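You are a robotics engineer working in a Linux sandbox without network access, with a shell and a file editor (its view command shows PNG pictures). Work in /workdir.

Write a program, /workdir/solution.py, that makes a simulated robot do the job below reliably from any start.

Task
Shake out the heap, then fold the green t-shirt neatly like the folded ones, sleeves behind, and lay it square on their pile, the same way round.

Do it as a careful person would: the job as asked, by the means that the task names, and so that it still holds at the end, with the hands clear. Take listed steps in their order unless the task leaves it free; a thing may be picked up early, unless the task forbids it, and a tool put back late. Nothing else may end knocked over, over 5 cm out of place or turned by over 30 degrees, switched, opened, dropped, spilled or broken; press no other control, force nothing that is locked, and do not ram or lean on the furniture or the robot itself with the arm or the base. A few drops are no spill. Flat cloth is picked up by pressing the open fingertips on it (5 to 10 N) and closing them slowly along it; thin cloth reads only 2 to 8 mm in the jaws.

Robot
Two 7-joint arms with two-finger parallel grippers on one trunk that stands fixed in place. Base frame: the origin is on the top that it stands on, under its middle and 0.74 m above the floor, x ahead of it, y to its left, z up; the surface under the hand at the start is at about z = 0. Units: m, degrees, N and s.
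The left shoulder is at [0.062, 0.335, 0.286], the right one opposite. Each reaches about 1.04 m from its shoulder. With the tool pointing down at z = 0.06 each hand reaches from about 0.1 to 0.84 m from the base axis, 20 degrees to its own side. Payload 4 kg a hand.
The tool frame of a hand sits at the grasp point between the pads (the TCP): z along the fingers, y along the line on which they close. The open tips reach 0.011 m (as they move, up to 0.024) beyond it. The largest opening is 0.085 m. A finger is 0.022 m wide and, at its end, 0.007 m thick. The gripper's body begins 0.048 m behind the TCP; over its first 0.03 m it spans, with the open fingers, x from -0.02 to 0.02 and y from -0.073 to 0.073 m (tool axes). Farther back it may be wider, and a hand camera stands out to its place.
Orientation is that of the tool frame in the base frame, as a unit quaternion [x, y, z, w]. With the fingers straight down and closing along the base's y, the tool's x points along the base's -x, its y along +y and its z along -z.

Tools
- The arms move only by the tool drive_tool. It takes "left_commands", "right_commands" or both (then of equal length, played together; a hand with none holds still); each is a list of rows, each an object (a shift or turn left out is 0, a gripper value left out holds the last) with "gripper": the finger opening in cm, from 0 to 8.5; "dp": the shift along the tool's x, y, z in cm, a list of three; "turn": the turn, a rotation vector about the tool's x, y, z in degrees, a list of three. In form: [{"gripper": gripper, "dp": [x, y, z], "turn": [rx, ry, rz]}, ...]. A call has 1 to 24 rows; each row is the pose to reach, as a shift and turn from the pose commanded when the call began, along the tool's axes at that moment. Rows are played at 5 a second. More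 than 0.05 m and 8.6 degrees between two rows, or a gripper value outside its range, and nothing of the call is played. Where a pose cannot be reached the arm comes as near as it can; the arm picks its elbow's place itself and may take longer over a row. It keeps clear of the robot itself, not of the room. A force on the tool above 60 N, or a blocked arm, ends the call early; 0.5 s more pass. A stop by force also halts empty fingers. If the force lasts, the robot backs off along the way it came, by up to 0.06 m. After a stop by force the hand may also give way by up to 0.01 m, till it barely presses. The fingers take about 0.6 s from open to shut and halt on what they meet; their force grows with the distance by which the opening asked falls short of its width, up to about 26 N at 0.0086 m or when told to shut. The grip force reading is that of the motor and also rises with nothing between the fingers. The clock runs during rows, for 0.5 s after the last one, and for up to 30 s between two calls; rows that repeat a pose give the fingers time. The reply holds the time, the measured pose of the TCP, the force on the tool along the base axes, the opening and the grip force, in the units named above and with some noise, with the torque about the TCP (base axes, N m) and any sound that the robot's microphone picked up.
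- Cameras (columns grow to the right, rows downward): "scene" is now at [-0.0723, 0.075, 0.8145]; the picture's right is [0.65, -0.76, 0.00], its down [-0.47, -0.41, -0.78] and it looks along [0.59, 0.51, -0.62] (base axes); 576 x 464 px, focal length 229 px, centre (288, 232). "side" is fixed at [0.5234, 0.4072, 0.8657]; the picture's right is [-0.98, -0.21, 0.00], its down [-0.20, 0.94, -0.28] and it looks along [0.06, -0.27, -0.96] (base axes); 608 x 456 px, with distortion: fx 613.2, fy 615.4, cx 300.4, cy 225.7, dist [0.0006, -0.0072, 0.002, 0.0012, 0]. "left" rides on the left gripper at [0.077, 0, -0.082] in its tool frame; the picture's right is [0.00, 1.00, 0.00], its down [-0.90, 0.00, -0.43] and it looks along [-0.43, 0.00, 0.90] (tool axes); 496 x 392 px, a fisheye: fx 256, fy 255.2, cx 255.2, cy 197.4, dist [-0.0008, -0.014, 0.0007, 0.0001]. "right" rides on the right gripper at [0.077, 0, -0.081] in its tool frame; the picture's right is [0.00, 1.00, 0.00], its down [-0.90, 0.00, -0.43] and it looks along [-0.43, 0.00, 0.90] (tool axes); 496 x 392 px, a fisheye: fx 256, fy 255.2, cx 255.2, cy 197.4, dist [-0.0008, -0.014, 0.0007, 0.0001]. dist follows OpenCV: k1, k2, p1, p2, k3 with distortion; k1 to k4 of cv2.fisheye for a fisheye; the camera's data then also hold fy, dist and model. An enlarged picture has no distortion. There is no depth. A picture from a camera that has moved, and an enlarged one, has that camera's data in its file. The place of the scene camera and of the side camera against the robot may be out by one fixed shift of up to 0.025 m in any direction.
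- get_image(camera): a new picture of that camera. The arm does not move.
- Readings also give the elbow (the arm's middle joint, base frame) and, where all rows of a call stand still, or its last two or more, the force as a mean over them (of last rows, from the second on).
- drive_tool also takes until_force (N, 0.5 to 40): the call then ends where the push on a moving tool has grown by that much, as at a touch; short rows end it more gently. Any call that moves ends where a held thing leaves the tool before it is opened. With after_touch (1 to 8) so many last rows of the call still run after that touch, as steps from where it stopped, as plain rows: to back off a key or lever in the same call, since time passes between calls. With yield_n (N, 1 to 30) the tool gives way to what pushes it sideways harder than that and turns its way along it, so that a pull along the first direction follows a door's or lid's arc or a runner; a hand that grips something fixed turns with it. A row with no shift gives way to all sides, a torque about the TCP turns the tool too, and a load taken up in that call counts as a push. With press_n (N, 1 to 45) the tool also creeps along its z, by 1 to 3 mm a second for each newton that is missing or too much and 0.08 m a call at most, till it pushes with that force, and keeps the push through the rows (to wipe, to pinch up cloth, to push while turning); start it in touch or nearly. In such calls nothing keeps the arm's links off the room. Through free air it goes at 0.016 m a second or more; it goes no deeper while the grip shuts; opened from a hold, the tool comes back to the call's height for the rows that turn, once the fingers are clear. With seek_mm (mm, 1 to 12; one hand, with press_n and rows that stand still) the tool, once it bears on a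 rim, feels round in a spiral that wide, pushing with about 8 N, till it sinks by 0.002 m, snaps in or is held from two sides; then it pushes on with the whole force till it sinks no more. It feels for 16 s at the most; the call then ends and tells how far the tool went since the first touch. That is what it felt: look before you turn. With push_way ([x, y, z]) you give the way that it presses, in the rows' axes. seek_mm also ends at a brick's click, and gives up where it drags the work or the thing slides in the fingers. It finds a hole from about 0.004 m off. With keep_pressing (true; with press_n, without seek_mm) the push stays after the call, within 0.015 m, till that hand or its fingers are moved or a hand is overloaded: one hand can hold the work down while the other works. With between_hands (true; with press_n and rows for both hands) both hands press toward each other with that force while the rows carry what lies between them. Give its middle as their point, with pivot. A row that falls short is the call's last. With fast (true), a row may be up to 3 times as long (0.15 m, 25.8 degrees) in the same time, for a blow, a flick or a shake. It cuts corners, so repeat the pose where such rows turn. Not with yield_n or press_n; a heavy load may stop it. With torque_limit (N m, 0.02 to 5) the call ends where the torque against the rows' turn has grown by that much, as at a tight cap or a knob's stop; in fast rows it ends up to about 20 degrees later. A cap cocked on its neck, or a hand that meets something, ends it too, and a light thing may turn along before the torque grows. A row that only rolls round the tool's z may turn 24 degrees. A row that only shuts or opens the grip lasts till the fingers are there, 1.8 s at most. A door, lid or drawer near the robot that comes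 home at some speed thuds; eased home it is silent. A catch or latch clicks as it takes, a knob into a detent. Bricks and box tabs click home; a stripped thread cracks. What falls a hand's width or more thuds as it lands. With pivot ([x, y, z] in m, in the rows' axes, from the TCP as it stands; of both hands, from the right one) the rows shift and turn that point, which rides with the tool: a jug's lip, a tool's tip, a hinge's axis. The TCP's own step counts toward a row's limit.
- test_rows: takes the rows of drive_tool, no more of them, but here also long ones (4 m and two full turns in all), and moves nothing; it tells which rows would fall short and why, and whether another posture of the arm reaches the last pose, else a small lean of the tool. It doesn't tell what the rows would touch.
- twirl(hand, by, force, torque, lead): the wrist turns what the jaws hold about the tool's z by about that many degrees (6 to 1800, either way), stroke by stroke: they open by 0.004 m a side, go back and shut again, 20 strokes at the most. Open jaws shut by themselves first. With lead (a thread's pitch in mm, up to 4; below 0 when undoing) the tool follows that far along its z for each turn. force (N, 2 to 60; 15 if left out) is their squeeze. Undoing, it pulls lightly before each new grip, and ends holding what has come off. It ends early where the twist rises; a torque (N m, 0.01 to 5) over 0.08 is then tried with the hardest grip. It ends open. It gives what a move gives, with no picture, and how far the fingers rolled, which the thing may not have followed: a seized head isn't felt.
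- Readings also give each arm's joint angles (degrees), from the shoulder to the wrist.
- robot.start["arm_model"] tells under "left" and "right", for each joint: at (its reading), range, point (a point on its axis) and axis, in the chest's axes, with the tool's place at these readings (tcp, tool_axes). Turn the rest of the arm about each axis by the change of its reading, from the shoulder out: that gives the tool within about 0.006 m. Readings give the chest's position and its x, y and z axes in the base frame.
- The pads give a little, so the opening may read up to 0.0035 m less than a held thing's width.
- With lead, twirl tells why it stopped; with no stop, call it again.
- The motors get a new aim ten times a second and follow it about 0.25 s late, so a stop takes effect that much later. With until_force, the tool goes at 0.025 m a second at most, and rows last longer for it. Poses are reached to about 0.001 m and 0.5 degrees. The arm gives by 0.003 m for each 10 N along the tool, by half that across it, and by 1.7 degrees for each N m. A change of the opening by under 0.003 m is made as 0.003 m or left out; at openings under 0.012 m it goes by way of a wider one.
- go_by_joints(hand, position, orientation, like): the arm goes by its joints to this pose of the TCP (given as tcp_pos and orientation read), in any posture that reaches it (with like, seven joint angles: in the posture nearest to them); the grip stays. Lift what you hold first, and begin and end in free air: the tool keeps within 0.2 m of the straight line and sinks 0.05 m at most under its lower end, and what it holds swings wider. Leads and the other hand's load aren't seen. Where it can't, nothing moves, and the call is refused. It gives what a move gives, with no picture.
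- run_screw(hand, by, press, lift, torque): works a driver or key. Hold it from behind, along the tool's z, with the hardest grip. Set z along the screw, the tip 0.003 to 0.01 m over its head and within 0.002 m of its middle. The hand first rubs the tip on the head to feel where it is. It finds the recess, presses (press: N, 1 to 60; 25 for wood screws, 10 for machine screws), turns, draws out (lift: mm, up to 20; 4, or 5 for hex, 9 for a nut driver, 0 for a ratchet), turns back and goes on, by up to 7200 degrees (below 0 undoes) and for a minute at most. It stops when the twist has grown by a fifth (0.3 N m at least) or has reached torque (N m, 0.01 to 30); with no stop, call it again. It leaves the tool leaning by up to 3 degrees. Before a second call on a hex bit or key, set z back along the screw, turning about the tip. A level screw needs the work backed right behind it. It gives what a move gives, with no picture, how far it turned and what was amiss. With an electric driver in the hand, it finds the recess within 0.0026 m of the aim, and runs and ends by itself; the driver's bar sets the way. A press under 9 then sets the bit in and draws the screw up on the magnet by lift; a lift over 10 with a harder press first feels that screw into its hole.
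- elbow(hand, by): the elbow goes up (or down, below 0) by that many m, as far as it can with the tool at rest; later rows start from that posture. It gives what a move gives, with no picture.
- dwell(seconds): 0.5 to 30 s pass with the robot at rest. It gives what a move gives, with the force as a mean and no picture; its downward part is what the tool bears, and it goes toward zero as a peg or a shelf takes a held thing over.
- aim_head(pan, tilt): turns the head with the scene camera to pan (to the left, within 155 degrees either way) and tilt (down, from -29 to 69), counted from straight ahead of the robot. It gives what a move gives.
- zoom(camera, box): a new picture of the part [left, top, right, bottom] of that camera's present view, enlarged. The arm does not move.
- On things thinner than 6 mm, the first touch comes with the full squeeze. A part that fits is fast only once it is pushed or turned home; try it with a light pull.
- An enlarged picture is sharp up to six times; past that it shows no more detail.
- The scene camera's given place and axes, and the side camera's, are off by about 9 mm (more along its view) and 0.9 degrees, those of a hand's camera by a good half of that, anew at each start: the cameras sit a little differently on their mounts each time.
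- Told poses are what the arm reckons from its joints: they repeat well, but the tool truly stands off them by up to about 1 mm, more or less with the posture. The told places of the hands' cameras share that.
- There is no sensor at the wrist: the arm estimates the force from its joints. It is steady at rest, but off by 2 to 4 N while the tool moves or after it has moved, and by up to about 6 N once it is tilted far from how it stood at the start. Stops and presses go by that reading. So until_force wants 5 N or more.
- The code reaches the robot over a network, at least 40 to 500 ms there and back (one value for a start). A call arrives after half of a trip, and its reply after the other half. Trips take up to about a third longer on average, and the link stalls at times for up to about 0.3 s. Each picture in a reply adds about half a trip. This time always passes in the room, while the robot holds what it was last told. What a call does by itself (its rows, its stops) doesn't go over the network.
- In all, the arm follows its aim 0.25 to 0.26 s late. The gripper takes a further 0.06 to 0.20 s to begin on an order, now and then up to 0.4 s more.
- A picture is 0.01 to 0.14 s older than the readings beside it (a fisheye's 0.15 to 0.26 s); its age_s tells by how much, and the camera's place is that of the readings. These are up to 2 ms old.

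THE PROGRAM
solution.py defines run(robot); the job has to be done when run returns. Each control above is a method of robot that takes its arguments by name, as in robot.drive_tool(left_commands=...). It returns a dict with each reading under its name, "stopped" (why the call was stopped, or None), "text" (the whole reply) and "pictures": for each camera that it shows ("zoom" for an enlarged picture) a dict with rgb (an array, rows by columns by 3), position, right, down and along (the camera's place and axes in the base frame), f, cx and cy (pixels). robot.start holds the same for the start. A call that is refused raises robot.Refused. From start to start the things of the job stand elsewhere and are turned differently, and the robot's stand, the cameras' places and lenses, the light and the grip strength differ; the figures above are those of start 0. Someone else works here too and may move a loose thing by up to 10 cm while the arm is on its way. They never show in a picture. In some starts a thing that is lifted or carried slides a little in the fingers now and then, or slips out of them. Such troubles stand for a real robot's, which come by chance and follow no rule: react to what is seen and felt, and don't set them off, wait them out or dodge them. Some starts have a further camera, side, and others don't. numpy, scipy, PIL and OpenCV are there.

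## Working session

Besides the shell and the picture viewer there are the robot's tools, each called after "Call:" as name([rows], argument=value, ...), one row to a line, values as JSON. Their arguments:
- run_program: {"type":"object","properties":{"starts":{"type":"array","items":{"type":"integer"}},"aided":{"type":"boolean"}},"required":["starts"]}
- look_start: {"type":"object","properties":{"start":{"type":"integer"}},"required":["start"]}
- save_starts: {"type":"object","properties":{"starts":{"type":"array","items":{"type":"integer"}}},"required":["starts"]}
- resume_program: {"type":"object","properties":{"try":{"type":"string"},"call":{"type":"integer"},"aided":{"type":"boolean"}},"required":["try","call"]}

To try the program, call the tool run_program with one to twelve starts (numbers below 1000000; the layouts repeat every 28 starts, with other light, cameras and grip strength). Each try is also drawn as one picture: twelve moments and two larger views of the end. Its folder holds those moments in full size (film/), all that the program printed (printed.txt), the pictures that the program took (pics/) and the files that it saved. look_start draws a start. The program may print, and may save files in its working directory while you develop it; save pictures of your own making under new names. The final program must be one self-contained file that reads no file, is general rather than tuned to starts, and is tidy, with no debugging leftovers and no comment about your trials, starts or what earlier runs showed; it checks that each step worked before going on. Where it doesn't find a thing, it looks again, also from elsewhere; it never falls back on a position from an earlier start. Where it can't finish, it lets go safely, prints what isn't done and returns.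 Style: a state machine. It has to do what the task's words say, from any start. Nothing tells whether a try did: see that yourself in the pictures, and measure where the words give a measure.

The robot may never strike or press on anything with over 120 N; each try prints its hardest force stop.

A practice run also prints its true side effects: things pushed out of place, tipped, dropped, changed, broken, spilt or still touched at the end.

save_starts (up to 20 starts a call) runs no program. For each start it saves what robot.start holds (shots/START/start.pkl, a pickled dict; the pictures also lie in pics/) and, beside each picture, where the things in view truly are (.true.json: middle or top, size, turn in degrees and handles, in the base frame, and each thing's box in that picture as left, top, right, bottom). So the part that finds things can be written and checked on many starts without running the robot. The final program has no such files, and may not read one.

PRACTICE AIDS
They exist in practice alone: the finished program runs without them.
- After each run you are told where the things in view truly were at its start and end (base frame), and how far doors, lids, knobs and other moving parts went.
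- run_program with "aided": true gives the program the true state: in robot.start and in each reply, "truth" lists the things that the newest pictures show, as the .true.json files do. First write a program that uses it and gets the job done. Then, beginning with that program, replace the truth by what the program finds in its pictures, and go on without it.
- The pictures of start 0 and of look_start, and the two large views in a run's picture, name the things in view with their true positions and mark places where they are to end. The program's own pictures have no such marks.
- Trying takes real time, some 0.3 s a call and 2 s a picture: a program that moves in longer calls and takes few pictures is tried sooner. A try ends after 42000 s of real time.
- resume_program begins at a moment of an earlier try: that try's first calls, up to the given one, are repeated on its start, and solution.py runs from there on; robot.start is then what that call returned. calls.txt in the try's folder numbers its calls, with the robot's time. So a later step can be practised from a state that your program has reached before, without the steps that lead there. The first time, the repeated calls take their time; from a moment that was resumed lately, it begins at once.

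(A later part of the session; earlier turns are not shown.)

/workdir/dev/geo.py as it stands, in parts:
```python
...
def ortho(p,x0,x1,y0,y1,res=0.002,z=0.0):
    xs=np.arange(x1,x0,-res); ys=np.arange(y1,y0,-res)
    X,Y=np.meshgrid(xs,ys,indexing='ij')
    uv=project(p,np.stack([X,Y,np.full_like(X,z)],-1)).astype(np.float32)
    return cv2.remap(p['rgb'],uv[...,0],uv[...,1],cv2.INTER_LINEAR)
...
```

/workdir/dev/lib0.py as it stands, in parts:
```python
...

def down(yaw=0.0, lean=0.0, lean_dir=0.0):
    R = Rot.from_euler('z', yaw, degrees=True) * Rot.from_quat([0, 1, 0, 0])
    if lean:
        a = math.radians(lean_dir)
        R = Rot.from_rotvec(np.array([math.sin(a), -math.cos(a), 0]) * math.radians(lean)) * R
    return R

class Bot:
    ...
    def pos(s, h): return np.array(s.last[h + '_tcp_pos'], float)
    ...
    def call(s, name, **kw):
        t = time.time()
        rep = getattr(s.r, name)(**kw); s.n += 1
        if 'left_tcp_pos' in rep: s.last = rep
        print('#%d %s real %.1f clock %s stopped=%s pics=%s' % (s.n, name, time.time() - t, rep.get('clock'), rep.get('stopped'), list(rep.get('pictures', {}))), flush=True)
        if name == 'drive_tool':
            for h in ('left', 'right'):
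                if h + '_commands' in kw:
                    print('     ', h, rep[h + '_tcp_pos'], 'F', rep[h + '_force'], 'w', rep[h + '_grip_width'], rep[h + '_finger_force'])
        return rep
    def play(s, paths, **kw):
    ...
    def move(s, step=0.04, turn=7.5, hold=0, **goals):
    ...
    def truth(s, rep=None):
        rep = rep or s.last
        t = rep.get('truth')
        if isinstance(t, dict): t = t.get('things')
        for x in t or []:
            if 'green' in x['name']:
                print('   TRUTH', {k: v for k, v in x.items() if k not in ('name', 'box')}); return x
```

```bash
cd /workdir; which gcc g++ cc clang tcc rustc go; python3 -c "import numba" ; pip list 2>/dev/null | head -30; cat > dev/kin.py <<'E'
import numpy as np, pickle
from scipy.spatial.transform import Rotation as Rot
from scipy.optimize import least_squares
class Arm:
    def __init__(s, m, chest=(0,0,0.2857)):
        s.at=np.array(m['at']); s.pt=np.array(m['point'])+chest; s.ax=np.array(m['axis']); s.ax/=np.linalg.norm(s.ax,axis=1)[:,None]
        s.tcp=np.array(m['tcp'])+chest; s.R=np.array(m['tool_axes']).T; s.rng=np.array(m['range'])
    def fk(s,q):
        R=np.eye(3); t=np.zeros(3); pts=[]; axs=[]
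        for i in range(7):
            pts.append(R@s.pt[i]+t); axs.append(R@s.ax[i])
            Ri=Rot.from_rotvec(s.ax[i]*np.radians(q[i]-s.at[i])).as_matrix()
            t=t+R@(s.pt[i]-Ri@s.pt[i]); R=R@Ri
        return R@s.tcp+t, R@s.R, np.array(pts), np.array(axs)
if __name__=='__main__':
    np.set_printoptions(precision=3,suppress=True)
    s=pickle.load(open('shots/6/start.pkl','rb'))
    for h in ('left','right'):
        a=Arm(s['arm_model'][h])
        for q in ([0]*7,[0,20,0,80,0,80,0],[30,20,0,80,0,80,0],[0,20,0,80,0,80,30]):
            p,R,pts,ax=a.fk(q); print(h,q,p,'x',R[:,0],'z',R[:,2])
        print(a.fk([0]*7)[2],a.fk([0]*7)[3])
    for i in range(28):
        s=pickle.load(open(f'shots/{i}/start.pkl','rb')); print(i,s['left_joint angles'],s['right_joint angles'])
E
python3 dev/kin.py
```

```text
left [0, 0, 0, 0, 0, 0, 0] [0.06  0.329 1.33 ] x [-1. -0.  0.] z [ 0. -0.  1.]
left [0, 20, 0, 80, 0, 80, 0] [0.514 0.329 0.317] x [ 1.  0. -0.] z [-0. -0. -1.]
left [30, 20, 0, 80, 0, 80, 0] [0.452 0.102 0.317] x [ 0.866 -0.5   -0.   ] z [-0.  0. -1.]
left [0, 20, 0, 80, 0, 80, 30] [0.514 0.329 0.317] x [ 0.866 -0.5   -0.   ] z [-0. -0. -1.]
[[0.06  0.33  0.157]
 [0.06  0.335 0.286]
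 [0.06  0.342 0.496]
 [0.06  0.335 0.707]
 [0.06  0.329 0.915]
 [0.06  0.329 1.021]
 [0.06  0.329 1.188]] [[ 0.  0. -1.]
 [-0.  1.  0.]
 [ 0.  0.  1.]
 [-0.  1. -0.]
 [ 0.  0.  1.]
 [-0.  1.  0.]
 [ 0. -0.  1.]]
right [0, 0, 0, 0, 0, 0, 0] [ 0.06  -0.329  1.33 ] x [-1. -0. -0.] z [-0. -0.  1.]
right [0, 20, 0, 80, 0, 80, 0] [ 0.514 -0.328  0.317] x [1. 0. 0.] z [ 0.  0. -1.]
right [30, 20, 0, 80, 0, 80, 0] [ 0.452 -0.102  0.317] x [0.866 0.5   0.   ] z [ 0.  0. -1.]
right [0, 20, 0, 80, 0, 80, 30] [ 0.514 -0.328  0.317] x [0.866 0.5   0.   ] z [ 0.  0. -1.]
[[ 0.06  -0.33   0.157]
 [ 0.06  -0.335  0.286]
 [ 0.06  -0.342  0.496]
 [ 0.06  -0.335  0.706]
 [ 0.06  -0.329  0.915]
 [ 0.06  -0.329  1.021]
 [ 0.06  -0.329  1.188]] [[ 0.  0.  1.]
 [-0.  1.  0.]
 [ 0.  0. -1.]
 [-0.  1. -0.]
 [ 0.  0. -1.]
 [-0.  1.  0.]
 [ 0.  0. -1.]]
0 [18.3, 20.4, 56.6, 84.3, -17.0, 84.3, -141.6] [46.9, 38.0, 0.7, 59.3, -0.5, 82.7, 133.8]
1 [42.0, 32.3, 0.4, 50.4, -0.2, 97.4, 138.3] [-22.5, 24.6, 20.6, 83.1, -8.8, 73.9, -136.1]
2 [15.6, 10.0, 50.1, 92.8, -7.9, 80.9, -144.6] [50.6, 28.4, -0.5, 80.9, 0.2, 70.6, 128.9]
3 [-26.4, 23.7, 14.5, 80.6, -6.0, 76.5, -138.9] [46.9, 21.1, -0.3, 68.5, 0.0, 90.5, 132.8]
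4 [-28.9, 20.7, 18.5, 75.8, -6.5, 84.5, -133.1] [46.3, 20.7, 0.0, 78.0, 0.0, 81.3, 133.7]
5 [-14.6, 18.4, 26.4, 87.7, -8.3, 75.8, -138.1] [51.6, 27.2, 0.4, 75.1, -0.2, 77.6, 128.8]
6 [18.1, 22.6, -20.7, 78.7, 7.9, 80.0, 141.3] [-48.0, 35.7, -88.2, 90.0, 35.8, 89.0, 139.5]
7 [14.6, 21.8, -24.2, 78.9, 8.8, 81.2, 141.4] [-36.4, 33.1, -76.1, 85.7, 32.2, 86.1, 140.5]
8 [21.8, 13.7, -23.7, 80.7, 5.4, 86.6, 134.9] [114.5, -30.2, 69.0, 98.5, 28.1, 92.9, 133.0]
9 [17.1, 23.6, -23.0, 79.5, 9.2, 78.7, 139.8] [-36.9, 30.0, -74.6, 81.8, 28.8, 89.5, 144.3]
10 [4.9, 22.7, 38.9, 88.6, -14.7, 73.8, -144.2] [49.5, 23.8, 0.4, 70.8, -0.2, 85.4, 130.8]
11 [-15.1, 3.9, 21.6, 93.7, -1.5, 82.7, -143.0] [52.5, 29.5, 0.7, 79.1, -0.4, 71.4, 128.3]
12 [40.3, 30.9, -1.0, 52.7, 0.5, 96.4, 138.9] [32.8, 12.0, 64.3, 91.5, -10.9, 83.2, -147.6]
13 [-23.7, 0.0, 2.3, 96.3, 0.0, 83.8, -153.9] [49.5, 25.5, 0.3, 80.1, -0.2, 74.4, 130.8]
14 [-6.6, 7.5, 26.6, 90.5, -3.4, 82.9, -146.5] [46.7, 22.5, -0.2, 83.3, 0.1, 74.2, 133.0]
15 [-9.3, 19.1, 29.9, 92.0, -9.9, 71.6, -139.0] [47.6, 22.2, 0.0, 76.2, 0.0, 81.6, 132.4]
16 [45.5, 36.2, 1.7, 43.4, -1.0, 100.5, 136.0] [21.9, 13.3, 55.5, 93.5, -11.2, 78.9, -145.2]
17 [-18.8, 25.4, 23.6, 81.3, -10.2, 75.4, -137.0] [48.1, 22.0, 0.6, 74.4, -0.2, 83.5, 132.5]
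18 [25.1, 13.2, -18.3, 85.7, 4.1, 81.8, 136.4] [119.1, -29.1, 73.4, 97.1, 27.8, 91.7, 133.0]
19 [-3.0, 22.5, 37.1, 85.5, -13.7, 76.5, -138.8] [49.4, 23.8, 1.5, 79.1, -0.6, 77.2, 132.1]
20 [-23.3, 1.6, 10.7, 92.9, -0.3, 85.5, -146.0] [50.9, 25.6, 0.5, 71.3, -0.2, 83.0, 129.5]
21 [24.7, 11.0, -15.9, 88.8, 3.0, 80.8, 139.3] [33.5, 29.4, 62.1, 84.7, -26.1, 81.3, -150.6]
22 [-19.9, 19.1, 22.2, 82.1, -7.2, 80.2, -137.8] [51.2, 26.2, 0.4, 72.3, -0.2, 81.5, 129.1]
23 [-6.2, 10.3, 31.6, 95.2, -5.6, 76.1, -141.2] [48.5, 23.3, 0.5, 78.2, -0.2, 78.5, 132.0]
24 [-5.6, 18.2, 34.8, 84.5, -10.4, 80.5, -139.2] [50.7, 25.3, 0.4, 69.0, -0.2, 85.7, 129.7]
25 [12.6, 35.1, -26.8, 68.1, 15.3, 80.1, 142.1] [46.4, 28.3, 75.0, 91.0, -27.5, 82.0, -149.2]
26 [17.9, 17.3, 48.4, 95.9, -13.5, 72.9, -146.8] [49.6, 24.2, 0.3, 72.9, -0.2, 82.9, 130.7]
27 [37.2, 39.2, -22.5, 49.2, 14.0, 93.7, 125.9] [-16.8, 16.1, 24.9, 82.1, -6.7, 83.3, -138.4]which: no gcc in (/usr/local/sbin:/usr/local/bin:/usr/sbin:/usr/bin:/sbin:/bin)
which: no g++ in (/usr/local/sbin:/usr/local/bin:/usr/sbin:/usr/bin:/sbin:/bin)
which: no cc in (/usr/local/sbin:/usr/local/bin:/usr/sbin:/usr/bin:/sbin:/bin)
which: no clang in (/usr/local/sbin:/usr/local/bin:/usr/sbin:/usr/bin:/sbin:/bin)
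which: no tcc in (/usr/local/sbin:/usr/local/bin:/usr/sbin:/usr/bin:/sbin:/bin)
which: no rustc in (/usr/local/sbin:/usr/local/bin:/usr/sbin:/usr/bin:/sbin:/bin)
which: no go in (/usr/local/sbin:/usr/local/bin:/usr/sbin:/usr/bin:/sbin:/bin)
Traceback (most recent call last):
  File "<string>", line 1, in <module>
    import numba
ModuleNotFoundError: No module named 'numba'
```

```bash
cd /workdir; python3 - <<'E'
s=open('dev/lib0.py').read()
s=s.replace('''def down(yaw=0.0, lean=0.0, lean_dir=0.0):
    R = Rot.from_euler('z', yaw, degrees=True) * Rot.from_quat([0, 1, 0, 0])''','''def down(yaw=0.0, lean=0.0, lean_dir=0.0):
    R = Rot.from_euler('z', yaw, degrees=True) * Rot.from_quat([1, 0, 0, 0])''')
s=s.replace('''        if 'left_tcp_pos' in rep: s.last = rep
''','''        if 'left_tcp_pos' in rep: s.last = rep
        with open('log.jsonl', 'a') as f: f.write(json.dumps({'n': s.n, 'name': name, 'kw': kw, 'real': time.time() - t, 'rep': {k: v for k, v in rep.items() if k != 'pictures'}}, default=str) + '\\n')
        extra = [l for l in rep['text'].split('\\n') if l.split(':')[0] not in rep]
        if extra and name != 'zoom': print('      NOTE', extra)
''')
s=s.replace("rep[h + '_grip_width'], rep[h + '_finger_force'])","rep[h + '_grip_width'], rep[h + '_finger_force'], rep[h + '_joint angles'])")
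s+='''    def joints_to(s, h, p, yaw, lean=0, lean_dir=0):
        sg = 1 if h == 'left' else -1
        az = math.degrees(math.atan2(p[1] - 0.33 * sg, p[0] - 0.06))
        j7 = (az - yaw + 180) % 360 - 180
        return s.call('go_by_joints', hand=h, position=[float(v) for v in p], orientation=[float(v) for v in down(yaw, lean, lean_dir).as_quat()], like=[-az * sg, 25, 0, 85, 0, 70, j7 * sg])
    def look(s, *cams):
        for c in cams: r = s.call('get_image', camera=c)
        return s.truth(r)
'''
open('dev/lib0.py','w').write(s)
E
python3 - <<'E'
import sys; sys.path.insert(0,'/workdir/dev')
from lib0 import *
print(down(0).as_matrix().round(2)); print(down(0,40,0).as_matrix().round(2))
E
cat dev/lib0.py > solution.py; cat >> solution.py <<'E'

def run(robot):
    b = Bot(robot)
    var = {0.4515: 0, 0.4487: 1, 0.4521: 2, 0.3692: 3}[robot.start['left_tcp_pos'][0]]
    g = b.truth()
    c = np.array(g['centre'][:2])
    A, B = [np.array(p[:2]) for p in g['own_corners'][2:]]
    if A[1] < B[1]: A, B = B, A
    G = {}
    for h, p in (('left', A), ('right', B)):
        d = (p - c) / np.linalg.norm(p - c)
        a = math.degrees(math.atan2(d[1], d[0]))
        yaw = a if var % 2 == 0 else a + 90
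        az = -45 if h == 'left' else 15
        yaw = (yaw - az + 90) % 180 - 90 + az
        G[h] = (p - d * (0.015 if var % 2 == 0 else 0.005), yaw)
        print(h, G[h])
    b.joints_to('right', [*G['right'][0] + [0, -0.08], 0.2], G['right'][1])
    b.joints_to('left', [*G['left'][0] + [0, 0.05], 0.2], G['left'][1])
    b.move(**{h: [([*p, 0.13], None, 0.055), ([*p, 0.03], None, 0.055)] for h, (p, y) in G.items()})
    b.look('left', 'right')
    b.move(**{h: (None, None, 0.055) for h in G}, hold=3, press_n=7)
    b.move(**{h: [(None, None, w) for w in (0.04, 0.025, 0.012, 0.0)] for h in G}, hold=1, press_n=7)
    up = {h: [([*p, 0.12], None, None)] for h, (p, y) in G.items()}
    up['left'] += [([0.52, 0.04, 0.3], down(0, 10, 0), None), ([0.5, 0.07, 0.56], down(0, 40, 0), None)]
    up['right'] += [([0.52, -0.32, 0.3], down(0, 10, 0), None), ([0.5, -0.35, 0.56], down(0, 40, 0), None)]
    b.move(step=0.048, **up)
    b.call('aim_head', pan=-12, tilt=42)
    b.look('scene', 'side')
    if var >= 2:
        sh = {h: [(b.pos(h) + [dx, 0, dz], None, None) for dx, dz in ((0.05, 0.0), (-0.08, -0.0), (0.05, 0.0), (-0.08, 0), (0, 0), (0, 0), (0, 0))] for h in G}
        b.move(step=0.149, **sh, fast=True)
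        b.look('scene')
    b.move(left=(b.pos('left') + [0, 0.03, 0], None, None), right=(b.pos('right') + [0, -0.03, 0], None, None))
    b.look('scene')
    print('total', time.time() - b.t0)
E
(while true; do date; top -b -n1 | head -12 | tail -6; sleep 60; done > /tmp/top.log 2>&1 &)
```

```text
[[ 1.  0.  0.]
 [ 0. -1.  0.]
 [ 0.  0. -1.]]
[[ 0.77  0.    0.64]
 [ 0.   -1.    0.  ]
 [ 0.64  0.   -0.77]]
```

Call:
run_program(starts=[6,7,9,8], aided=true)

```text
start 6: the program ran to its end; ended at 34 s after 13 calls; force stops 0; side effects: child tee is still touched; picture: runs/005_start6/film.png
truly, at the start (base frame, m): green t-shirt middle [0.59, -0.135, 0.032], its own corners (two of the hem, then the upper outer ends) [[0.667, -0.153, 0.001], [0.595, -0.14, 0.001], [0.57, -0.026, 0.001], [0.62, -0.224, 0.001]], the middle of its top edge [0.516, -0.089, 0.005], 21% lying open; folded yellow t-shirt middle [0.578, 0.179, 0.037], turned -180.0 degrees; folded red t-shirt middle [0.581, 0.18, 0.016], turned 178.0 degrees; laundry tray middle [0.581, 0.182, 0.007], turned 179.0 degrees
truly, at the end (base frame, m): green t-shirt middle [0.528, -0.151, 0.494], its own corners (two of the hem, then the upper outer ends) [[0.555, -0.285, 0.317], [0.535, 0.01, 0.357], [0.492, 0.085, 0.532], [0.524, -0.36, 0.551]], the middle of its top edge [0.532, -0.131, 0.476], 18% lying open
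 -77.6]
#4 get_image real 3.6 clock None stopped=None pics=['left']
#5 get_image real 3.5 clock None stopped=None pics=['right']
   TRUTH {'centre': [0.591, -0.137, 0.028], 'corners': [[0.507, -0.064, 0.002], [0.63, -0.25, 0.004], [0.672, -0.207, 0.004], [0.576, -0.009, 0.009]], 'top_z': 0.1, 'own_corners': [[0.667, -0.153, 0.001], [0.595, -0.14, 0.001], [0.57, -0.027, 0.001], [0.62, -0.224, 0.001]], 'lies_open': 0.2, 'neck': [0.516, -0.089, 0.005]}
#6 drive_tool real 46.1 clock 19.8 stopped=None pics=[]
      left [0.5731, -0.0415, 0.0218] F [-1.0, 1.1, 6.7] w 0.0557 1.5 [41.5, 60.4, 13.4, 61.5, -13.7, 59.5, 52.0]
      right [0.6161, -0.2102, 0.0254] F [2.3, -0.1, 5.7] w 0.0557 0.9 [16.1, 52.3, 7.5, 79.4, -7.9, 48.7, -77.6]
#7 drive_tool real 299.0 clock 27.7 stopped=None pics=[]
      left [0.5725, -0.0434, 0.0263] F [-2.9, -0.9, 7.1] w 0.0048 36.5 [41.8, 59.9, 13.4, 61.8, -13.4, 59.4, 51.7]
      right [0.6173, -0.2103, 0.0299] F [1.3, -2.0, 7.3] w 0.008 16.4 [15.9, 51.9, 7.4, 79.3, -8.1, 49.1, -77.4]
#8 drive_tool real 152.0 clock 32.2 stopped=None pics=[]
      left [0.4998, 0.0631, 0.5549] F [-1.5, -13.5, -3.4] w 0.0053 36.7 [82.5, 8.6, 45.0, 66.6, 17.7, 75.7, -38.1]
      right [0.4993, -0.3386, 0.5597] F [1.7, 12.3, 1.4] w 0.008 15.7 [-6.7, -7.8, -2.8, 80.1, -3.7, 68.2, 4.6]
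#9 aim_head real 42.7 clock 33.4 stopped=None pics=[]
#10 get_image real 3.5 clock None stopped=None pics=['scene']
#11 get_image real 3.7 clock None stopped=None pics=['side']
   TRUTH {'centre': [0.527, -0.153, 0.491], 'corners': [[0.481, 0.068, 0.534], [0.495, -0.339, 0.542], [0.542, -0.344, 0.564], [0.532, 0.065, 0.551]], 'top_z': 0.567, 'own_corners': [[0.554, -0.272, 0.303], [0.53, 0.021, 0.366], [0.495, 0.064, 0.532], [0.529, -0.338, 0.553]], 'lies_open': 0.18, 'neck': [0.529, -0.147, 0.47]}
#12 drive_tool real 22.7 clock 34.3 stopped=None pics=[]
      left [0.4967, 0.0842, 0.554] F [-0.3, -24.8, -3.1] w 0.0053 36.5 [83.0, 5.0, 44.4, 70.0, 19.9, 74.5, -37.5]
      right [0.499, -0.361, 0.5604] F [2.9, 23.4, 0.8] w 0.008 15.5 [-7.8, -7.5, 1.5, 79.9, -7.9, 68.7, 10.9]
#13 get_image real 2.7 clock None stopped=None pics=['scene']
   TRUTH {'centre': [0.527, -0.152, 0.494], 'corners': [[0.48, 0.091, 0.536], [0.494, -0.362, 0.542], [0.534, -0.367, 0.554], [0.53, 0.084, 0.551]], 'top_z': 0.567, 'own_corners': [[0.554, -0.283, 0.316], [0.533, 0.01, 0.358], [0.492, 0.085, 0.532], [0.524, -0.36, 0.553]], 'lies_open': 0.18, 'neck': [0.532, -0.135, 0.476]}
total 646.477322101593

start 7: the program ran to its end; ended at 37 s after 13 calls; force stops 0; side effects: child tee is still touched; picture: runs/005_start7/film.png
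truly, at the start (base frame, m): green t-shirt middle [0.595, -0.12, 0.032], its own corners (two of the hem, then the upper outer ends) [[0.673, -0.106, 0.001], [0.602, -0.123, 0.001], [0.534, -0.028, 0.001], [0.659, -0.19, 0.001]], the middle of its top edge [0.509, -0.108, 0.005], 21% lying open; folded yellow t-shirt middle [0.55, 0.201, 0.037], turned -177.0 degrees; folded red t-shirt middle [0.554, 0.201, 0.016], turned -180.0 degrees; laundry tray middle [0.553, 0.204, 0.007], turned -178.0 degrees
truly, at the end (base frame, m): green t-shirt middle [0.511, 0.047, 0.288], its own corners (two of the hem, then the upper outer ends) [[0.519, -0.074, 0.088], [0.429, 0.017, 0.234], [0.516, 0.098, 0.54], [0.541, 0.03, 0.086]], the middle of its top edge [0.584, 0.011, 0.336], 15% lying open
None stopped=None pics=['right']
   TRUTH {'centre': [0.597, -0.123, 0.025], 'corners': [[0.491, -0.089, 0.002], [0.678, -0.21, 0.003], [0.702, -0.158, 0.004], [0.534, -0.01, 0.011]], 'top_z': 0.086, 'own_corners': [[0.673, -0.106, 0.002], [0.6, -0.121, 0.001], [0.534, -0.028, 0.001], [0.659, -0.19, 0.001]], 'lies_open': 0.21, 'neck': [0.509, -0.108, 0.005]}
#6 drive_tool real 54.2 clock 21.3 stopped=None pics=[]
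      left [0.5377, -0.0325, 0.0232] F [1.1, 0.5, 2.6] w 0.0557 0.1 [38.9, 55.9, 3.7, 71.1, -4.0, 53.3, -68.0]
      right [0.6566, -0.186, 0.0283] F [0.1, -0.2, 5.4] w 0.0557 0.7 [20.7, 57.5, 15.6, 67.4, -16.0, 57.0, 38.9]
#7 drive_tool real 252.3 clock 28.8 stopped=None pics=[]
      left [0.5392, -0.0342, 0.0266] F [0.5, -0.6, 6.8] w 0.0044 7.8 [38.9, 55.5, 3.7, 71.3, -4.0, 52.8, -68.0]
      right [0.6574, -0.1851, 0.0298] F [-0.2, 0.1, 6.9] w 0.0048 5.9 [20.6, 57.4, 15.4, 67.4, -15.9, 57.0, 38.9]
#8 drive_tool real 108.1 clock 32.9 stopped=None pics=[]
      left [0.5004, 0.0646, 0.5562] F [0.5, -6.7, -0.5] w 0.0037 24.2 [47.3, 8.0, 0.0, 65.0, 28.5, 79.0, -45.2]
      right [0.4986, -0.3429, 0.5573] F [-1.6, 6.0, -0.8] w 0.0048 7.1 [30.4, -10.3, 25.4, 82.0, 7.1, 67.2, -4.1]
#9 aim_head real 25.1 clock 34.2 stopped=None pics=[]
#10 get_image real 6.9 clock None stopped=None pics=['scene']
#11 get_image real 9.0 clock None stopped=None pics=['side']
   TRUTH {'centre': [0.524, -0.164, 0.465], 'corners': [[0.486, 0.066, 0.558], [0.503, -0.358, 0.483], [0.551, -0.363, 0.525], [0.534, 0.061, 0.544]], 'top_z': 0.565, 'own_corners': [[0.545, -0.302, 0.287], [0.545, -0.019, 0.291], [0.515, 0.065, 0.541], [0.537, -0.342, 0.471]], 'lies_open': 0.19, 'neck': [0.523, -0.149, 0.455]}
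#12 drive_tool real 28.4 clock 36.1 stopped=stopped in row 1 (right hand): the held thing left the tool; the commanded pose is now the measured one pics=[]
      left [0.5015, 0.0974, 0.5553] F [1.4, 0.4, -0.1] w 0.0037 23.2 [44.6, 5.1, 1.1, 68.4, 27.1, 77.4, -42.3]
      right [0.4987, -0.3778, 0.5561] F [-0.5, -0.9, 2.6] w 0.0 19.4 [32.3, -10.7, 32.3, 81.8, 5.5, 67.3, 1.2]
#13 get_image real 5.4 clock None stopped=None pics=['scene']
   TRUTH {'centre': [0.499, 0.128, 0.287], 'corners': [[0.411, 0.102, 0.146], [0.505, 0.038, 0.221], [0.587, 0.139, 0.269], [0.458, 0.191, 0.185]], 'top_z': 0.562, 'own_corners': [[0.515, 0.127, 0.056], [0.495, 0.043, 0.222], [0.516, 0.098, 0.54], [0.477, 0.137, 0.097]], 'lies_open': 0.12, 'neck': [0.574, 0.105, 0.316]}
total 578.3996481895447

start 9: the program ran to its end; ended at 40 s after 15 calls; force stops 0; side effects: child tee is still touched; picture: runs/005_start9/film.png
truly, at the start (base frame, m): green t-shirt middle [0.546, -0.122, 0.032], its own corners (two of the hem, then the upper outer ends) [[0.623, -0.14, 0.001], [0.551, -0.127, 0.001], [0.526, -0.013, 0.001], [0.576, -0.211, 0.001]], the middle of its top edge [0.472, -0.076, 0.005], 21% lying open; folded yellow t-shirt middle [0.556, 0.208, 0.037], turned -173.0 degrees; folded red t-shirt middle [0.564, 0.208, 0.016], turned -175.0 degrees; laundry tray middle [0.559, 0.211, 0.007], turned -174.0 degrees
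truly, at the end (base frame, m): green t-shirt middle [0.522, 0.036, 0.342], its own corners (two of the hem, then the upper outer ends) [[0.594, -0.068, 0.137], [0.617, 0.04, 0.28], [0.496, 0.101, 0.535], [0.465, -0.023, 0.157]], the middle of its top edge [0.545, 0.11, 0.352], 17% lying open
 28.9 stopped=None pics=[]
      left [0.5298, -0.0275, 0.0265] F [0.1, -0.6, 8.0] w 0.0049 44.3 [42.8, 54.7, 11.2, 73.8, -11.7, 52.7, 50.5]
      right [0.5728, -0.1963, 0.0297] F [-0.5, 0.0, 7.0] w 0.0072 18.0 [14.9, 48.0, 1.0, 88.6, -1.4, 43.2, -84.7]
#8 drive_tool real 141.3 clock 33.4 stopped=None pics=[]
      left [0.4962, 0.0599, 0.5574] F [-2.1, -13.7, -0.6] w 0.0053 44.8 [82.8, 8.0, 43.6, 66.9, 19.3, 75.6, -39.1]
      right [0.4998, -0.3383, 0.5585] F [0.5, 12.9, 0.3] w 0.0076 20.5 [-14.8, -7.6, -8.8, 80.0, -6.2, 68.2, 6.7]
#9 aim_head real 35.9 clock 34.7 stopped=None pics=[]
#10 get_image real 6.9 clock None stopped=None pics=['scene']
#11 get_image real 7.9 clock None stopped=None pics=['side']
   TRUTH {'centre': [0.53, -0.157, 0.486], 'corners': [[0.487, 0.07, 0.531], [0.494, -0.335, 0.539], [0.543, -0.351, 0.56], [0.536, 0.06, 0.552]], 'top_z': 0.571, 'own_corners': [[0.548, -0.273, 0.296], [0.558, -0.007, 0.33], [0.494, 0.061, 0.534], [0.53, -0.338, 0.554]], 'lies_open': 0.19, 'neck': [0.541, -0.152, 0.481]}
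#12 drive_tool real 88.6 clock 38.3 stopped=None pics=[]
      left [0.4966, 0.0603, 0.5573] F [-0.3, -15.1, 0.7] w 0.0053 44.9 [83.8, 8.0, 45.0, 67.1, 19.0, 75.4, -38.9]
      right [0.5002, -0.338, 0.5585] F [0.9, 13.1, 0.8] w 0.0076 21.2 [-17.2, -7.6, -10.7, 80.0, -6.9, 68.2, 7.2]
#13 get_image real 5.4 clock None stopped=None pics=['scene']
   TRUTH {'centre': [0.519, -0.156, 0.486], 'corners': [[0.487, 0.07, 0.53], [0.494, -0.334, 0.539], [0.544, -0.35, 0.56], [0.537, 0.06, 0.552]], 'top_z': 0.571, 'own_corners': [[0.493, -0.275, 0.298], [0.498, -0.005, 0.332], [0.494, 0.061, 0.534], [0.53, -0.338, 0.554]], 'lies_open': 0.17, 'neck': [0.535, -0.151, 0.48]}
#14 drive_tool real 29.4 clock 39.7 stopped=stopped in row 1 (right hand): the held thing left the tool; the commanded pose is now the measured one pics=[]
      left [0.4984, 0.0999, 0.5583] F [1.1, -1.1, 1.7] w 0.0046 44.9 [83.8, 4.0, 45.0, 70.6, 22.3, 75.1, -39.3]
      right [0.4996, -0.3789, 0.5585] F [-0.3, -2.1, -0.4] w 0.0 35.9 [-18.9, -7.3, -6.0, 80.1, -9.2, 68.2, 13.3]
#15 get_image real 4.2 clock None stopped=None pics=['scene']
   TRUTH {'centre': [0.535, 0.098, 0.334], 'corners': [[0.425, 0.084, 0.145], [0.452, 0.027, 0.189], [0.631, 0.121, 0.28], [0.611, 0.162, 0.137]], 'top_z': 0.565, 'own_corners': [[0.614, 0.156, 0.115], [0.624, 0.141, 0.282], [0.496, 0.1, 0.535], [0.445, 0.085, 0.144]], 'lies_open': 0.11, 'neck': [0.563, 0.128, 0.356]}
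total 774.6373896598816

start 8: the program ran to its end; ended at 37 s after 15 calls; force stops 0; side effects: child tee is still touched; picture: runs/005_start8/film.png
truly, at the start (base frame, m): green t-shirt middle [0.561, -0.124, 0.032], its own corners (two of the hem, then the upper outer ends) [[0.638, -0.105, 0.001], [0.568, -0.126, 0.001], [0.494, -0.036, 0.001], [0.629, -0.189, 0.001]], the middle of its top edge [0.474, -0.117, 0.005], 21% lying open; folded yellow t-shirt middle [0.572, 0.185, 0.037], turned 180.0 degrees; folded red t-shirt middle [0.574, 0.187, 0.016], turned 177.0 degrees; laundry tray middle [0.575, 0.188, 0.007], turned 178.0 degrees
truly, at the end (base frame, m): green t-shirt middle [0.526, -0.168, 0.483], its own corners (two of the hem, then the upper outer ends) [[0.554, -0.298, 0.302], [0.554, -0.025, 0.315], [0.507, 0.081, 0.533], [0.517, -0.363, 0.532]], the middle of its top edge [0.531, -0.155, 0.486], 23% lying open
 0.5, 6.4] w 0.0556 1.2 [20.0, 53.9, 11.4, 75.5, -12.0, 51.8, 40.7]
#7 drive_tool real 184.5 clock 26.6 stopped=None pics=[]
      left [0.4995, -0.0418, 0.0273] F [1.6, -1.1, 7.8] w 0.0036 43.8 [42.3, 52.6, 4.3, 78.1, -4.8, 49.1, -74.0]
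      right [0.6267, -0.1844, 0.0297] F [-2.2, 0.5, 7.2] w 0.0048 44.0 [20.2, 53.7, 11.5, 75.5, -11.9, 51.8, 40.3]
#8 drive_tool real 121.4 clock 30.4 stopped=None pics=[]
      left [0.4984, 0.0617, 0.557] F [0.1, -11.2, -1.3] w 0.0036 43.7 [47.7, 7.9, -0.1, 65.1, 28.5, 78.9, -45.7]
      right [0.5, -0.3453, 0.5568] F [-0.6, 10.8, 0.9] w 0.0048 44.0 [28.1, -9.7, 25.1, 81.5, 4.8, 67.5, -1.6]
#9 aim_head real 40.3 clock 31.8 stopped=None pics=[]
#10 get_image real 9.3 clock None stopped=None pics=['scene']
#11 get_image real 11.7 clock None stopped=None pics=['side']
   TRUTH {'centre': [0.526, -0.167, 0.472], 'corners': [[0.482, 0.059, 0.555], [0.479, -0.347, 0.515], [0.56, -0.365, 0.54], [0.532, 0.059, 0.548]], 'top_z': 0.566, 'own_corners': [[0.552, -0.306, 0.295], [0.54, -0.022, 0.294], [0.51, 0.062, 0.533], [0.516, -0.345, 0.531]], 'lies_open': 0.2, 'neck': [0.529, -0.158, 0.466]}
#12 drive_tool real 78.3 clock 35.2 stopped=None pics=[]
      left [0.4983, 0.0618, 0.5572] F [-0.3, -11.1, -0.3] w 0.0036 44.1 [47.5, 7.7, -0.3, 65.4, 28.6, 78.6, -45.6]
      right [0.5003, -0.3453, 0.5578] F [0.2, 10.5, 2.4] w 0.0048 43.9 [28.0, -9.7, 25.1, 81.4, 4.7, 67.5, -1.5]
#13 get_image real 6.6 clock None stopped=None pics=['scene']
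   TRUTH {'centre': [0.525, -0.167, 0.471], 'corners': [[0.49, 0.068, 0.53], [0.484, -0.352, 0.51], [0.56, -0.365, 0.542], [0.532, 0.059, 0.547]], 'top_z': 0.565, 'own_corners': [[0.554, -0.31, 0.29], [0.542, -0.018, 0.293], [0.509, 0.062, 0.532], [0.517, -0.345, 0.531]], 'lies_open': 0.2, 'neck': [0.529, -0.158, 0.465]}
#14 drive_tool real 27.6 clock 36.5 stopped=None pics=[]
      left [0.4954, 0.0809, 0.5577] F [0.5, -28.2, 1.0] w 0.004 43.9 [45.2, 4.6, 0.3, 68.8, 26.1, 75.9, -42.5]
      right [0.5001, -0.3631, 0.5578] F [-0.9, 24.5, 1.9] w 0.0052 43.4 [27.6, -9.7, 29.4, 81.0, 0.3, 67.8, 4.5]
#15 get_image real 7.4 clock None stopped=None pics=['scene']
   TRUTH {'centre': [0.525, -0.169, 0.483], 'corners': [[0.479, 0.078, 0.555], [0.481, -0.36, 0.514], [0.559, -0.38, 0.544], [0.523, 0.079, 0.557]], 'top_z': 0.566, 'own_corners': [[0.543, -0.298, 0.302], [0.558, -0.03, 0.314], [0.507, 0.081, 0.533], [0.517, -0.363, 0.532]], 'lies_open': 0.22, 'neck': [0.53, -0.155, 0.486]}
total 639.9755961894989
```

```bash
cd /workdir; pkill -f "top -b"; pkill sleep; tail -30 /tmp/top.log | cut -c1-110; for i in 6 7 8 9; do ls -l --time-style=full-iso runs/005_start$i/solution.py runs/005_start$i/log.jsonl runs/005_start$i/film.png; done; head -22 runs/005_start6/printed.txt | cut -c1-220; ls runs/005_start*/pics
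```

```text
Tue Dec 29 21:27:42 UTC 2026
  PID USER      PR  NI    VIRT    RES    SHR S  %CPU  %MEM     TIME+ COMMAND
    1 root      10 -10   69384  16020   9976 S   0.0   0.4   0:04.77 process_a+
    2 root      20   0       0      0      0 S   0.0   0.0   0:00.00 kthreadd
    3 root      20   0       0      0      0 S   0.0   0.0   0:00.00 pool_work+
    4 root       0 -20       0      0      0 I   0.0   0.0   0:00.00 kworker/R+
    5 root       0 -20       0      0      0 I   0.0   0.0   0:00.00 kworker/R+
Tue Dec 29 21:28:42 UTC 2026
  PID USER      PR  NI    VIRT    RES    SHR S  %CPU  %MEM     TIME+ COMMAND
    1 root      10 -10   67024  14268   9976 S   0.0   0.3   0:04.92 process_a+
    2 root      20   0       0      0      0 S   0.0   0.0   0:00.00 kthreadd
    3 root      20   0       0      0      0 S   0.0   0.0   0:00.00 pool_work+
    4 root       0 -20       0      0      0 I   0.0   0.0   0:00.00 kworker/R+
    5 root       0 -20       0      0      0 I   0.0   0.0   0:00.00 kworker/R+
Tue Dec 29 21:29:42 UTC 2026
  PID USER      PR  NI    VIRT    RES    SHR S  %CPU  %MEM     TIME+ COMMAND
    1 root      10 -10   65968  13592   9976 S   0.0   0.3   0:05.03 process_a+
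    2 root      20   0       0      0      0 S   0.0   0.0   0:00.00 kthreadd
    3 root      20   0       0      0      0 S   0.0   0.0   0:00.00 pool_work+
    4 root       0 -20       0      0      0 I   0.0   0.0   0:00.00 kworker/R+
    5 root       0 -20       0      0      0 I   0.0   0.0   0:00.00 kworker/R+
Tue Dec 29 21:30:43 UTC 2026
  PID USER      PR  NI    VIRT    RES    SHR S  %CPU  %MEM     TIME+ COMMAND
  440 root      20   0   17916  12212   5548 S   5.0   0.3   0:07.05 python3.13
    1 root      10 -10   65968  13592   9976 S   0.0   0.3   0:05.12 process_a+
    2 root      20   0       0      0      0 S   0.0   0.0   0:00.00 kthreadd
    3 root      20   0       0      0      0 S   0.0   0.0   0:00.00 pool_work+
    4 root       0 -20       0      0      0 I   0.0   0.0   0:00.00 kworker/R+
Terminated                 sleep 60
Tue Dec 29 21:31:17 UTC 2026
-rw-r--r-- 1 agent agent 1293636 1970-01-01 00:00:00.000000000 +0000 runs/005_start6/film.png
-rw-r--r-- 1 agent agent   32190 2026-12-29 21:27:06.685753772 +0000 runs/005_start6/log.jsonl
-rw-r--r-- 1 agent agent    6096 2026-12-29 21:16:19.428180964 +0000 runs/005_start6/solution.py
-rw-r--r-- 1 agent agent 1338552 1970-01-01 00:00:00.000000000 +0000 runs/005_start7/film.png
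-rw-r--r-- 1 agent agent   31556 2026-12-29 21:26:02.189750689 +0000 runs/005_start7/log.jsonl
-rw-r--r-- 1 agent agent    6096 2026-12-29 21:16:23.028883269 +0000 runs/005_start7/solution.py
-rw-r--r-- 1 agent agent 1356850 1970-01-01 00:00:00.000000000 +0000 runs/005_start8/film.png
-rw-r--r-- 1 agent agent   36128 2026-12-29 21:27:00.653753484 +0000 runs/005_start8/log.jsonl
-rw-r--r-- 1 agent agent    6096 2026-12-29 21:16:19.939668876 +0000 runs/005_start8/solution.py
-rw-r--r-- 1 agent agent 1392100 1970-01-01 00:00:00.000000000 +0000 runs/005_start9/film.png
-rw-r--r-- 1 agent agent   36627 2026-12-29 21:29:18.065760053 +0000 runs/005_start9/log.jsonl
-rw-r--r-- 1 agent agent    6096 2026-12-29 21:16:22.691324386 +0000 runs/005_start9/solution.py
   TRUTH {'centre': [0.59, -0.135, 0.032], 'corners': [[0.507, -0.064, 0.002], [0.629, -0.25, 0.004], [0.672, -0.212, 0.004], [0.577, -0.008, 0.008]], 'top_z': 0.111, 'own_corners': [[0.667, -0.153, 0.001], [0.595, -0.14
left (array([ 0.5727071, -0.0407537]), -79.60266647756362)
right (array([ 0.6152087, -0.2097858]), -71.37213682354493)
#1 go_by_joints real 31.4 clock 11.3 stopped=None pics=[]
#2 go_by_joints real 13.1 clock 16.4 stopped=None pics=[]
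#3 drive_tool real 22.4 clock 18.3 stopped=None pics=[]
      left [0.5724, -0.0411, 0.0305] F [0.7, -0.8, -2.2] w 0.0552 0.0 [41.8, 59.7, 13.7, 61.4, -13.6, 60.4, 51.9]
      right [0.6155, -0.2102, 0.0294] F [3.1, 0.1, 1.0] w 0.0552 0.5 [16.1, 51.9, 7.5, 79.4, -7.8, 49.2, -77.6]
#4 get_image real 3.6 clock None stopped=None pics=['left']
#5 get_image real 3.5 clock None stopped=None pics=['right']
   TRUTH {'centre': [0.591, -0.137, 0.028], 'corners': [[0.507, -0.064, 0.002], [0.63, -0.25, 0.004], [0.672, -0.207, 0.004], [0.576, -0.009, 0.009]], 'top_z': 0.1, 'own_corners': [[0.667, -0.153, 0.001], [0.595, -0.14, 
#6 drive_tool real 46.1 clock 19.8 stopped=None pics=[]
      left [0.5731, -0.0415, 0.0218] F [-1.0, 1.1, 6.7] w 0.0557 1.5 [41.5, 60.4, 13.4, 61.5, -13.7, 59.5, 52.0]
      right [0.6161, -0.2102, 0.0254] F [2.3, -0.1, 5.7] w 0.0557 0.9 [16.1, 52.3, 7.5, 79.4, -7.9, 48.7, -77.6]
#7 drive_tool real 299.0 clock 27.7 stopped=None pics=[]
      left [0.5725, -0.0434, 0.0263] F [-2.9, -0.9, 7.1] w 0.0048 36.5 [41.8, 59.9, 13.4, 61.8, -13.4, 59.4, 51.7]
      right [0.6173, -0.2103, 0.0299] F [1.3, -2.0, 7.3] w 0.008 16.4 [15.9, 51.9, 7.4, 79.3, -8.1, 49.1, -77.4]
#8 drive_tool real 152.0 clock 32.2 stopped=None pics=[]
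      left [0.4998, 0.0631, 0.5549] F [-1.5, -13.5, -3.4] w 0.0053 36.7 [82.5, 8.6, 45.0, 66.6, 17.7, 75.7, -38.1]
      right [0.4993, -0.3386, 0.5597] F [1.7, 12.3, 1.4] w 0.008 15.7 [-6.7, -7.8, -2.8, 80.1, -3.7, 68.2, 4.6]
#9 aim_head real 42.7 clock 33.4 stopped=None pics=[]
#10 get_image real 3.5 clock None stopped=None pics=['scene']
runs/005_start6/pics:
000_left.json
000_left.png
000_right.json
000_right.png
000_scene.json
000_scene.png
000_side.json
000_side.png
006_left.json
006_left.png
007_right.json
007_right.png
014_scene.json
014_scene.png
015_side.json
015_side.png
017_scene.json
017_scene.png

runs/005_start7/pics:
000_left.json
000_left.png
000_right.json
000_right.png
000_scene.json
000_scene.png
000_side.json
000_side.png
006_left.json
006_left.png
007_right.json
007_right.png
014_scene.json
014_scene.png
015_side.json
015_side.png
017_scene.json
017_scene.png

runs/005_start8/pics:
000_left.json
000_left.png
000_right.json
000_right.png
000_scene.json
000_scene.png
000_side.json
000_side.png
006_left.json
006_left.png
007_right.json
007_right.png
014_scene.json
014_scene.png
015_side.json
015_side.png
017_scene.json
017_scene.png
019_scene.json
019_scene.png

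runs/005_start9/pics:
000_left.json
000_left.png
000_right.json
000_right.png
000_scene.json
000_scene.png
000_side.json
000_side.png
006_left.json
006_left.png
007_right.json
007_right.png
014_scene.json
014_scene.png
015_side.json
015_side.png
017_scene.json
017_scene.png
019_scene.json
019_scene.png
```

View /workdir/runs/005_start8/film.png

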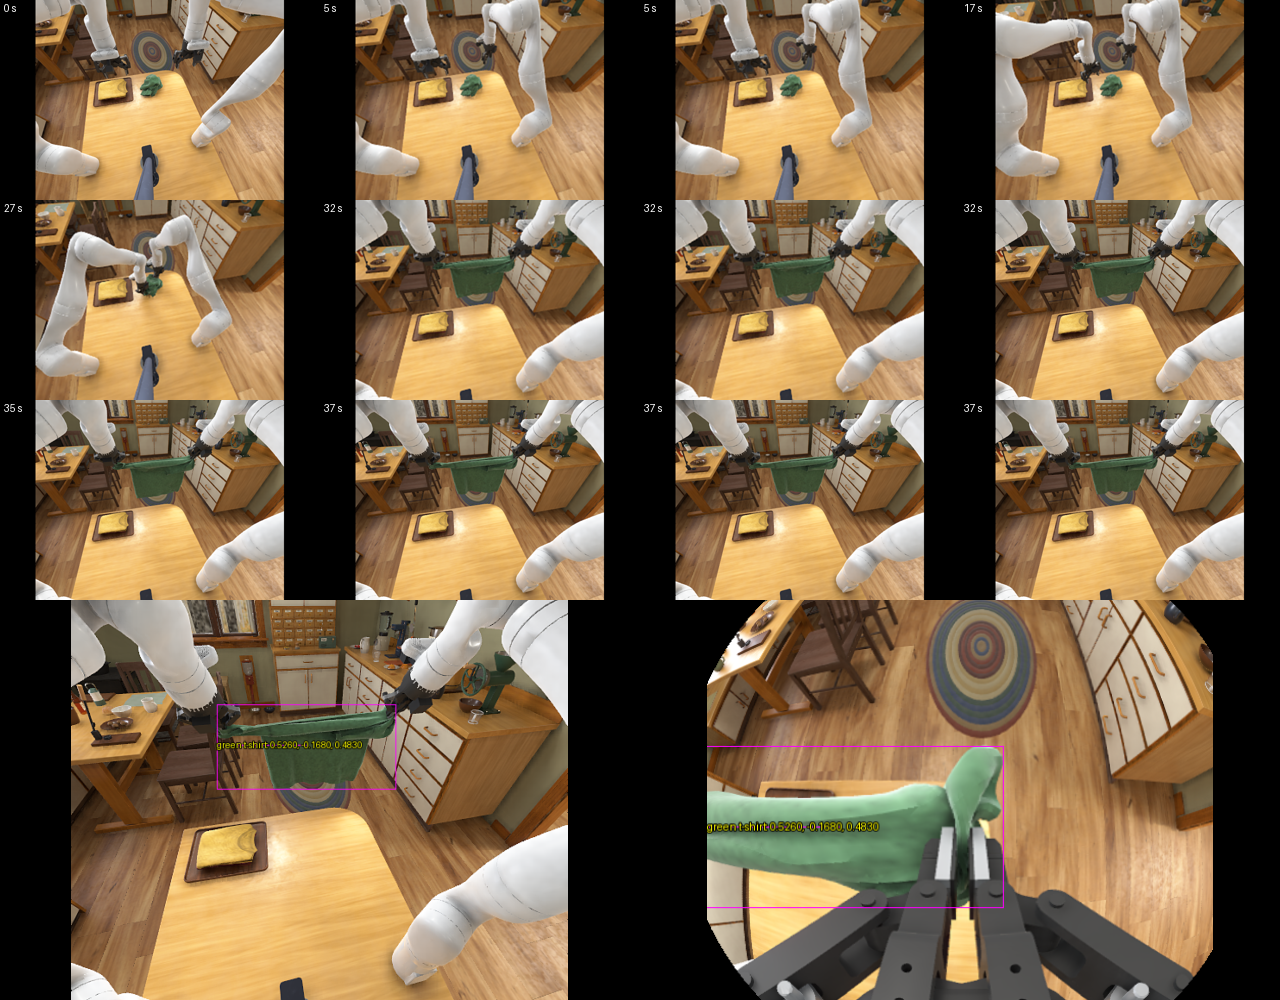

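```bash
cd /workdir; cat > dev/m.py <<'E'
import sys, cv2, numpy as np, glob
# usage: m.py out cols width files...
out,cols,W=sys.argv[1],int(sys.argv[2]),int(sys.argv[3]); fs=sys.argv[4:]
ims=[]
for f in fs:
    im=cv2.imread(f); s=W/im.shape[1]; im=cv2.resize(im,None,fx=s,fy=s,interpolation=cv2.INTER_AREA if s<1 else cv2.INTER_CUBIC)[:, :W]
    cv2.putText(im,f.replace('runs/','').replace('/pics/',' ').replace('.png','').replace('.jpg',''),(4,14),0,0.45,(0,0,255),1); ims.append(im)
H=max(i.shape[0] for i in ims)
ims=[cv2.copyMakeBorder(i,0,H-i.shape[0],0,W-i.shape[1],cv2.BORDER_CONSTANT) for i in ims]
while len(ims)%cols: ims.append(ims[0]*0)
cv2.imwrite(out,np.vstack([np.hstack(ims[r:r+cols]) for r in range(0,len(ims),cols)]))
E
python3 - <<'E'
import cv2
for i in (6,7,8,9):
    im=cv2.imread(f'/workdir/runs/005_start{i}/pics/014_scene.png')[90:290,170:430]
    cv2.imwrite(f'/workdir/view/c{i}.png',im)
E
python3 dev/m.py view/a.jpg 4 480 view/c[6-9].png runs/005_start*/pics/015_side.png
```

```text
(no output)
```

View /workdir/view/a.jpg

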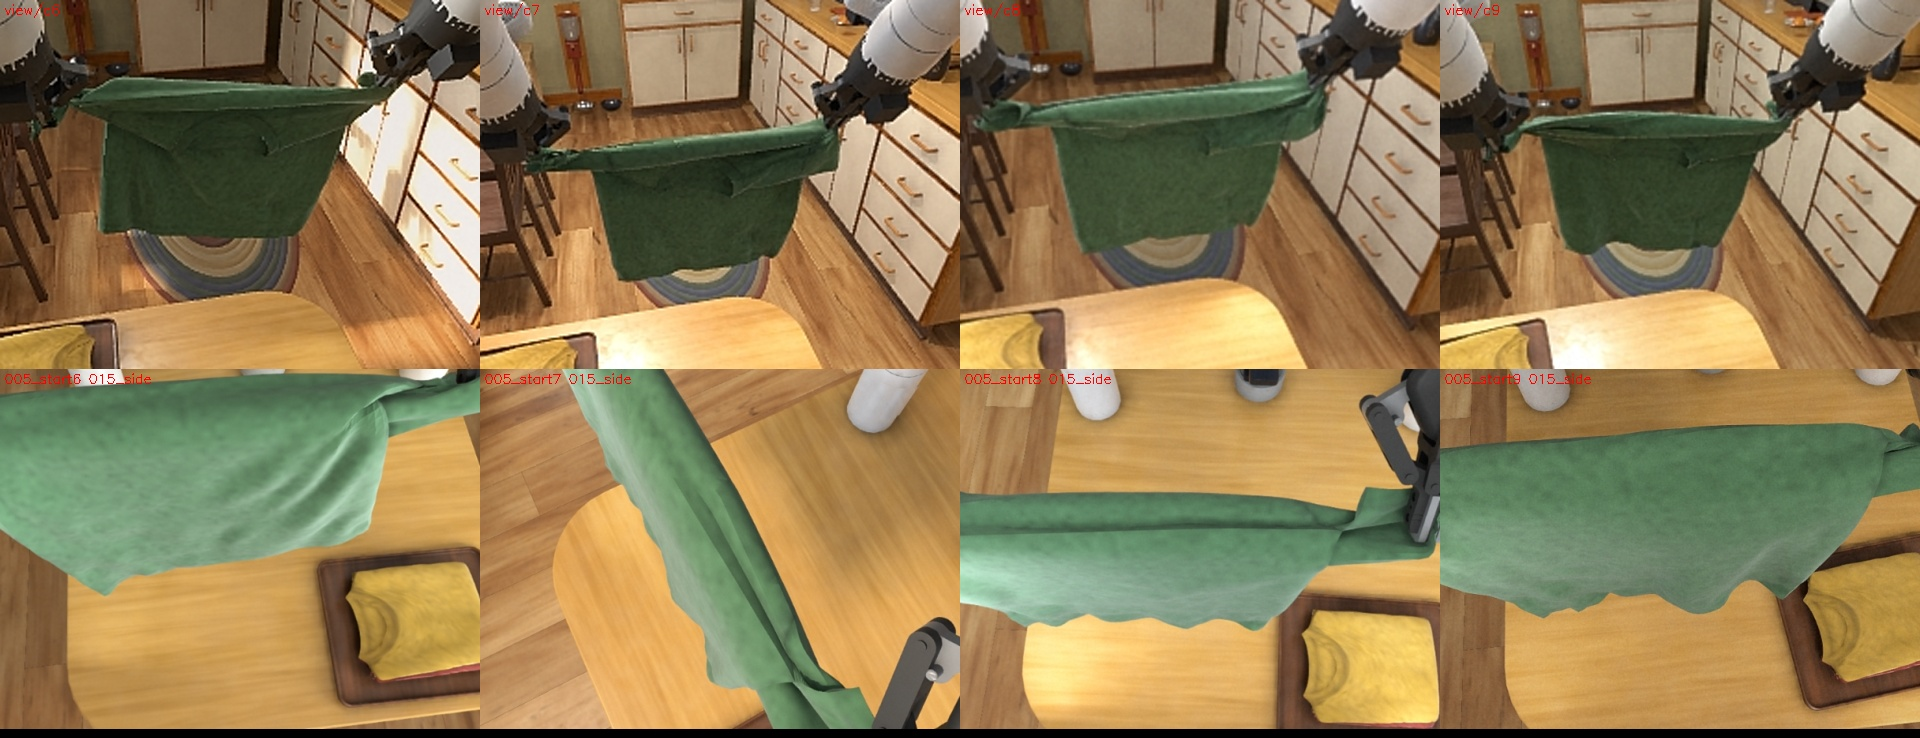

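```bash
cd /workdir; cat > dev/o2.py <<'E'
import sys; sys.path.insert(0,'dev')
from geo import *
import pickle
rows=[]
for i in [0,1,4,8,11,16]:
    s=pickle.load(open(f'shots/{i}/start.pkl','rb'))
    ims=[]
    for c in ('scene','left','right'):
        im=ortho(s['pictures'][c],-0.1,1.0,-0.8,0.9,0.005)
        f=np.log(cv2.GaussianBlur(im.astype(np.float32),(0,0),1)+8)
        y=f[...,1]-0.5*(f[...,0]+f[...,2])
        ims+= [im[:,:,::-1], cv2.applyColorMap(np.clip((y+0.1)*600,0,255).astype(np.uint8),cv2.COLORMAP_JET)]
    rows.append(np.hstack(ims))
cv2.imwrite('view/o.jpg',np.vstack(rows))
E
python3 dev/o2.py
```

```text
(no output)
```

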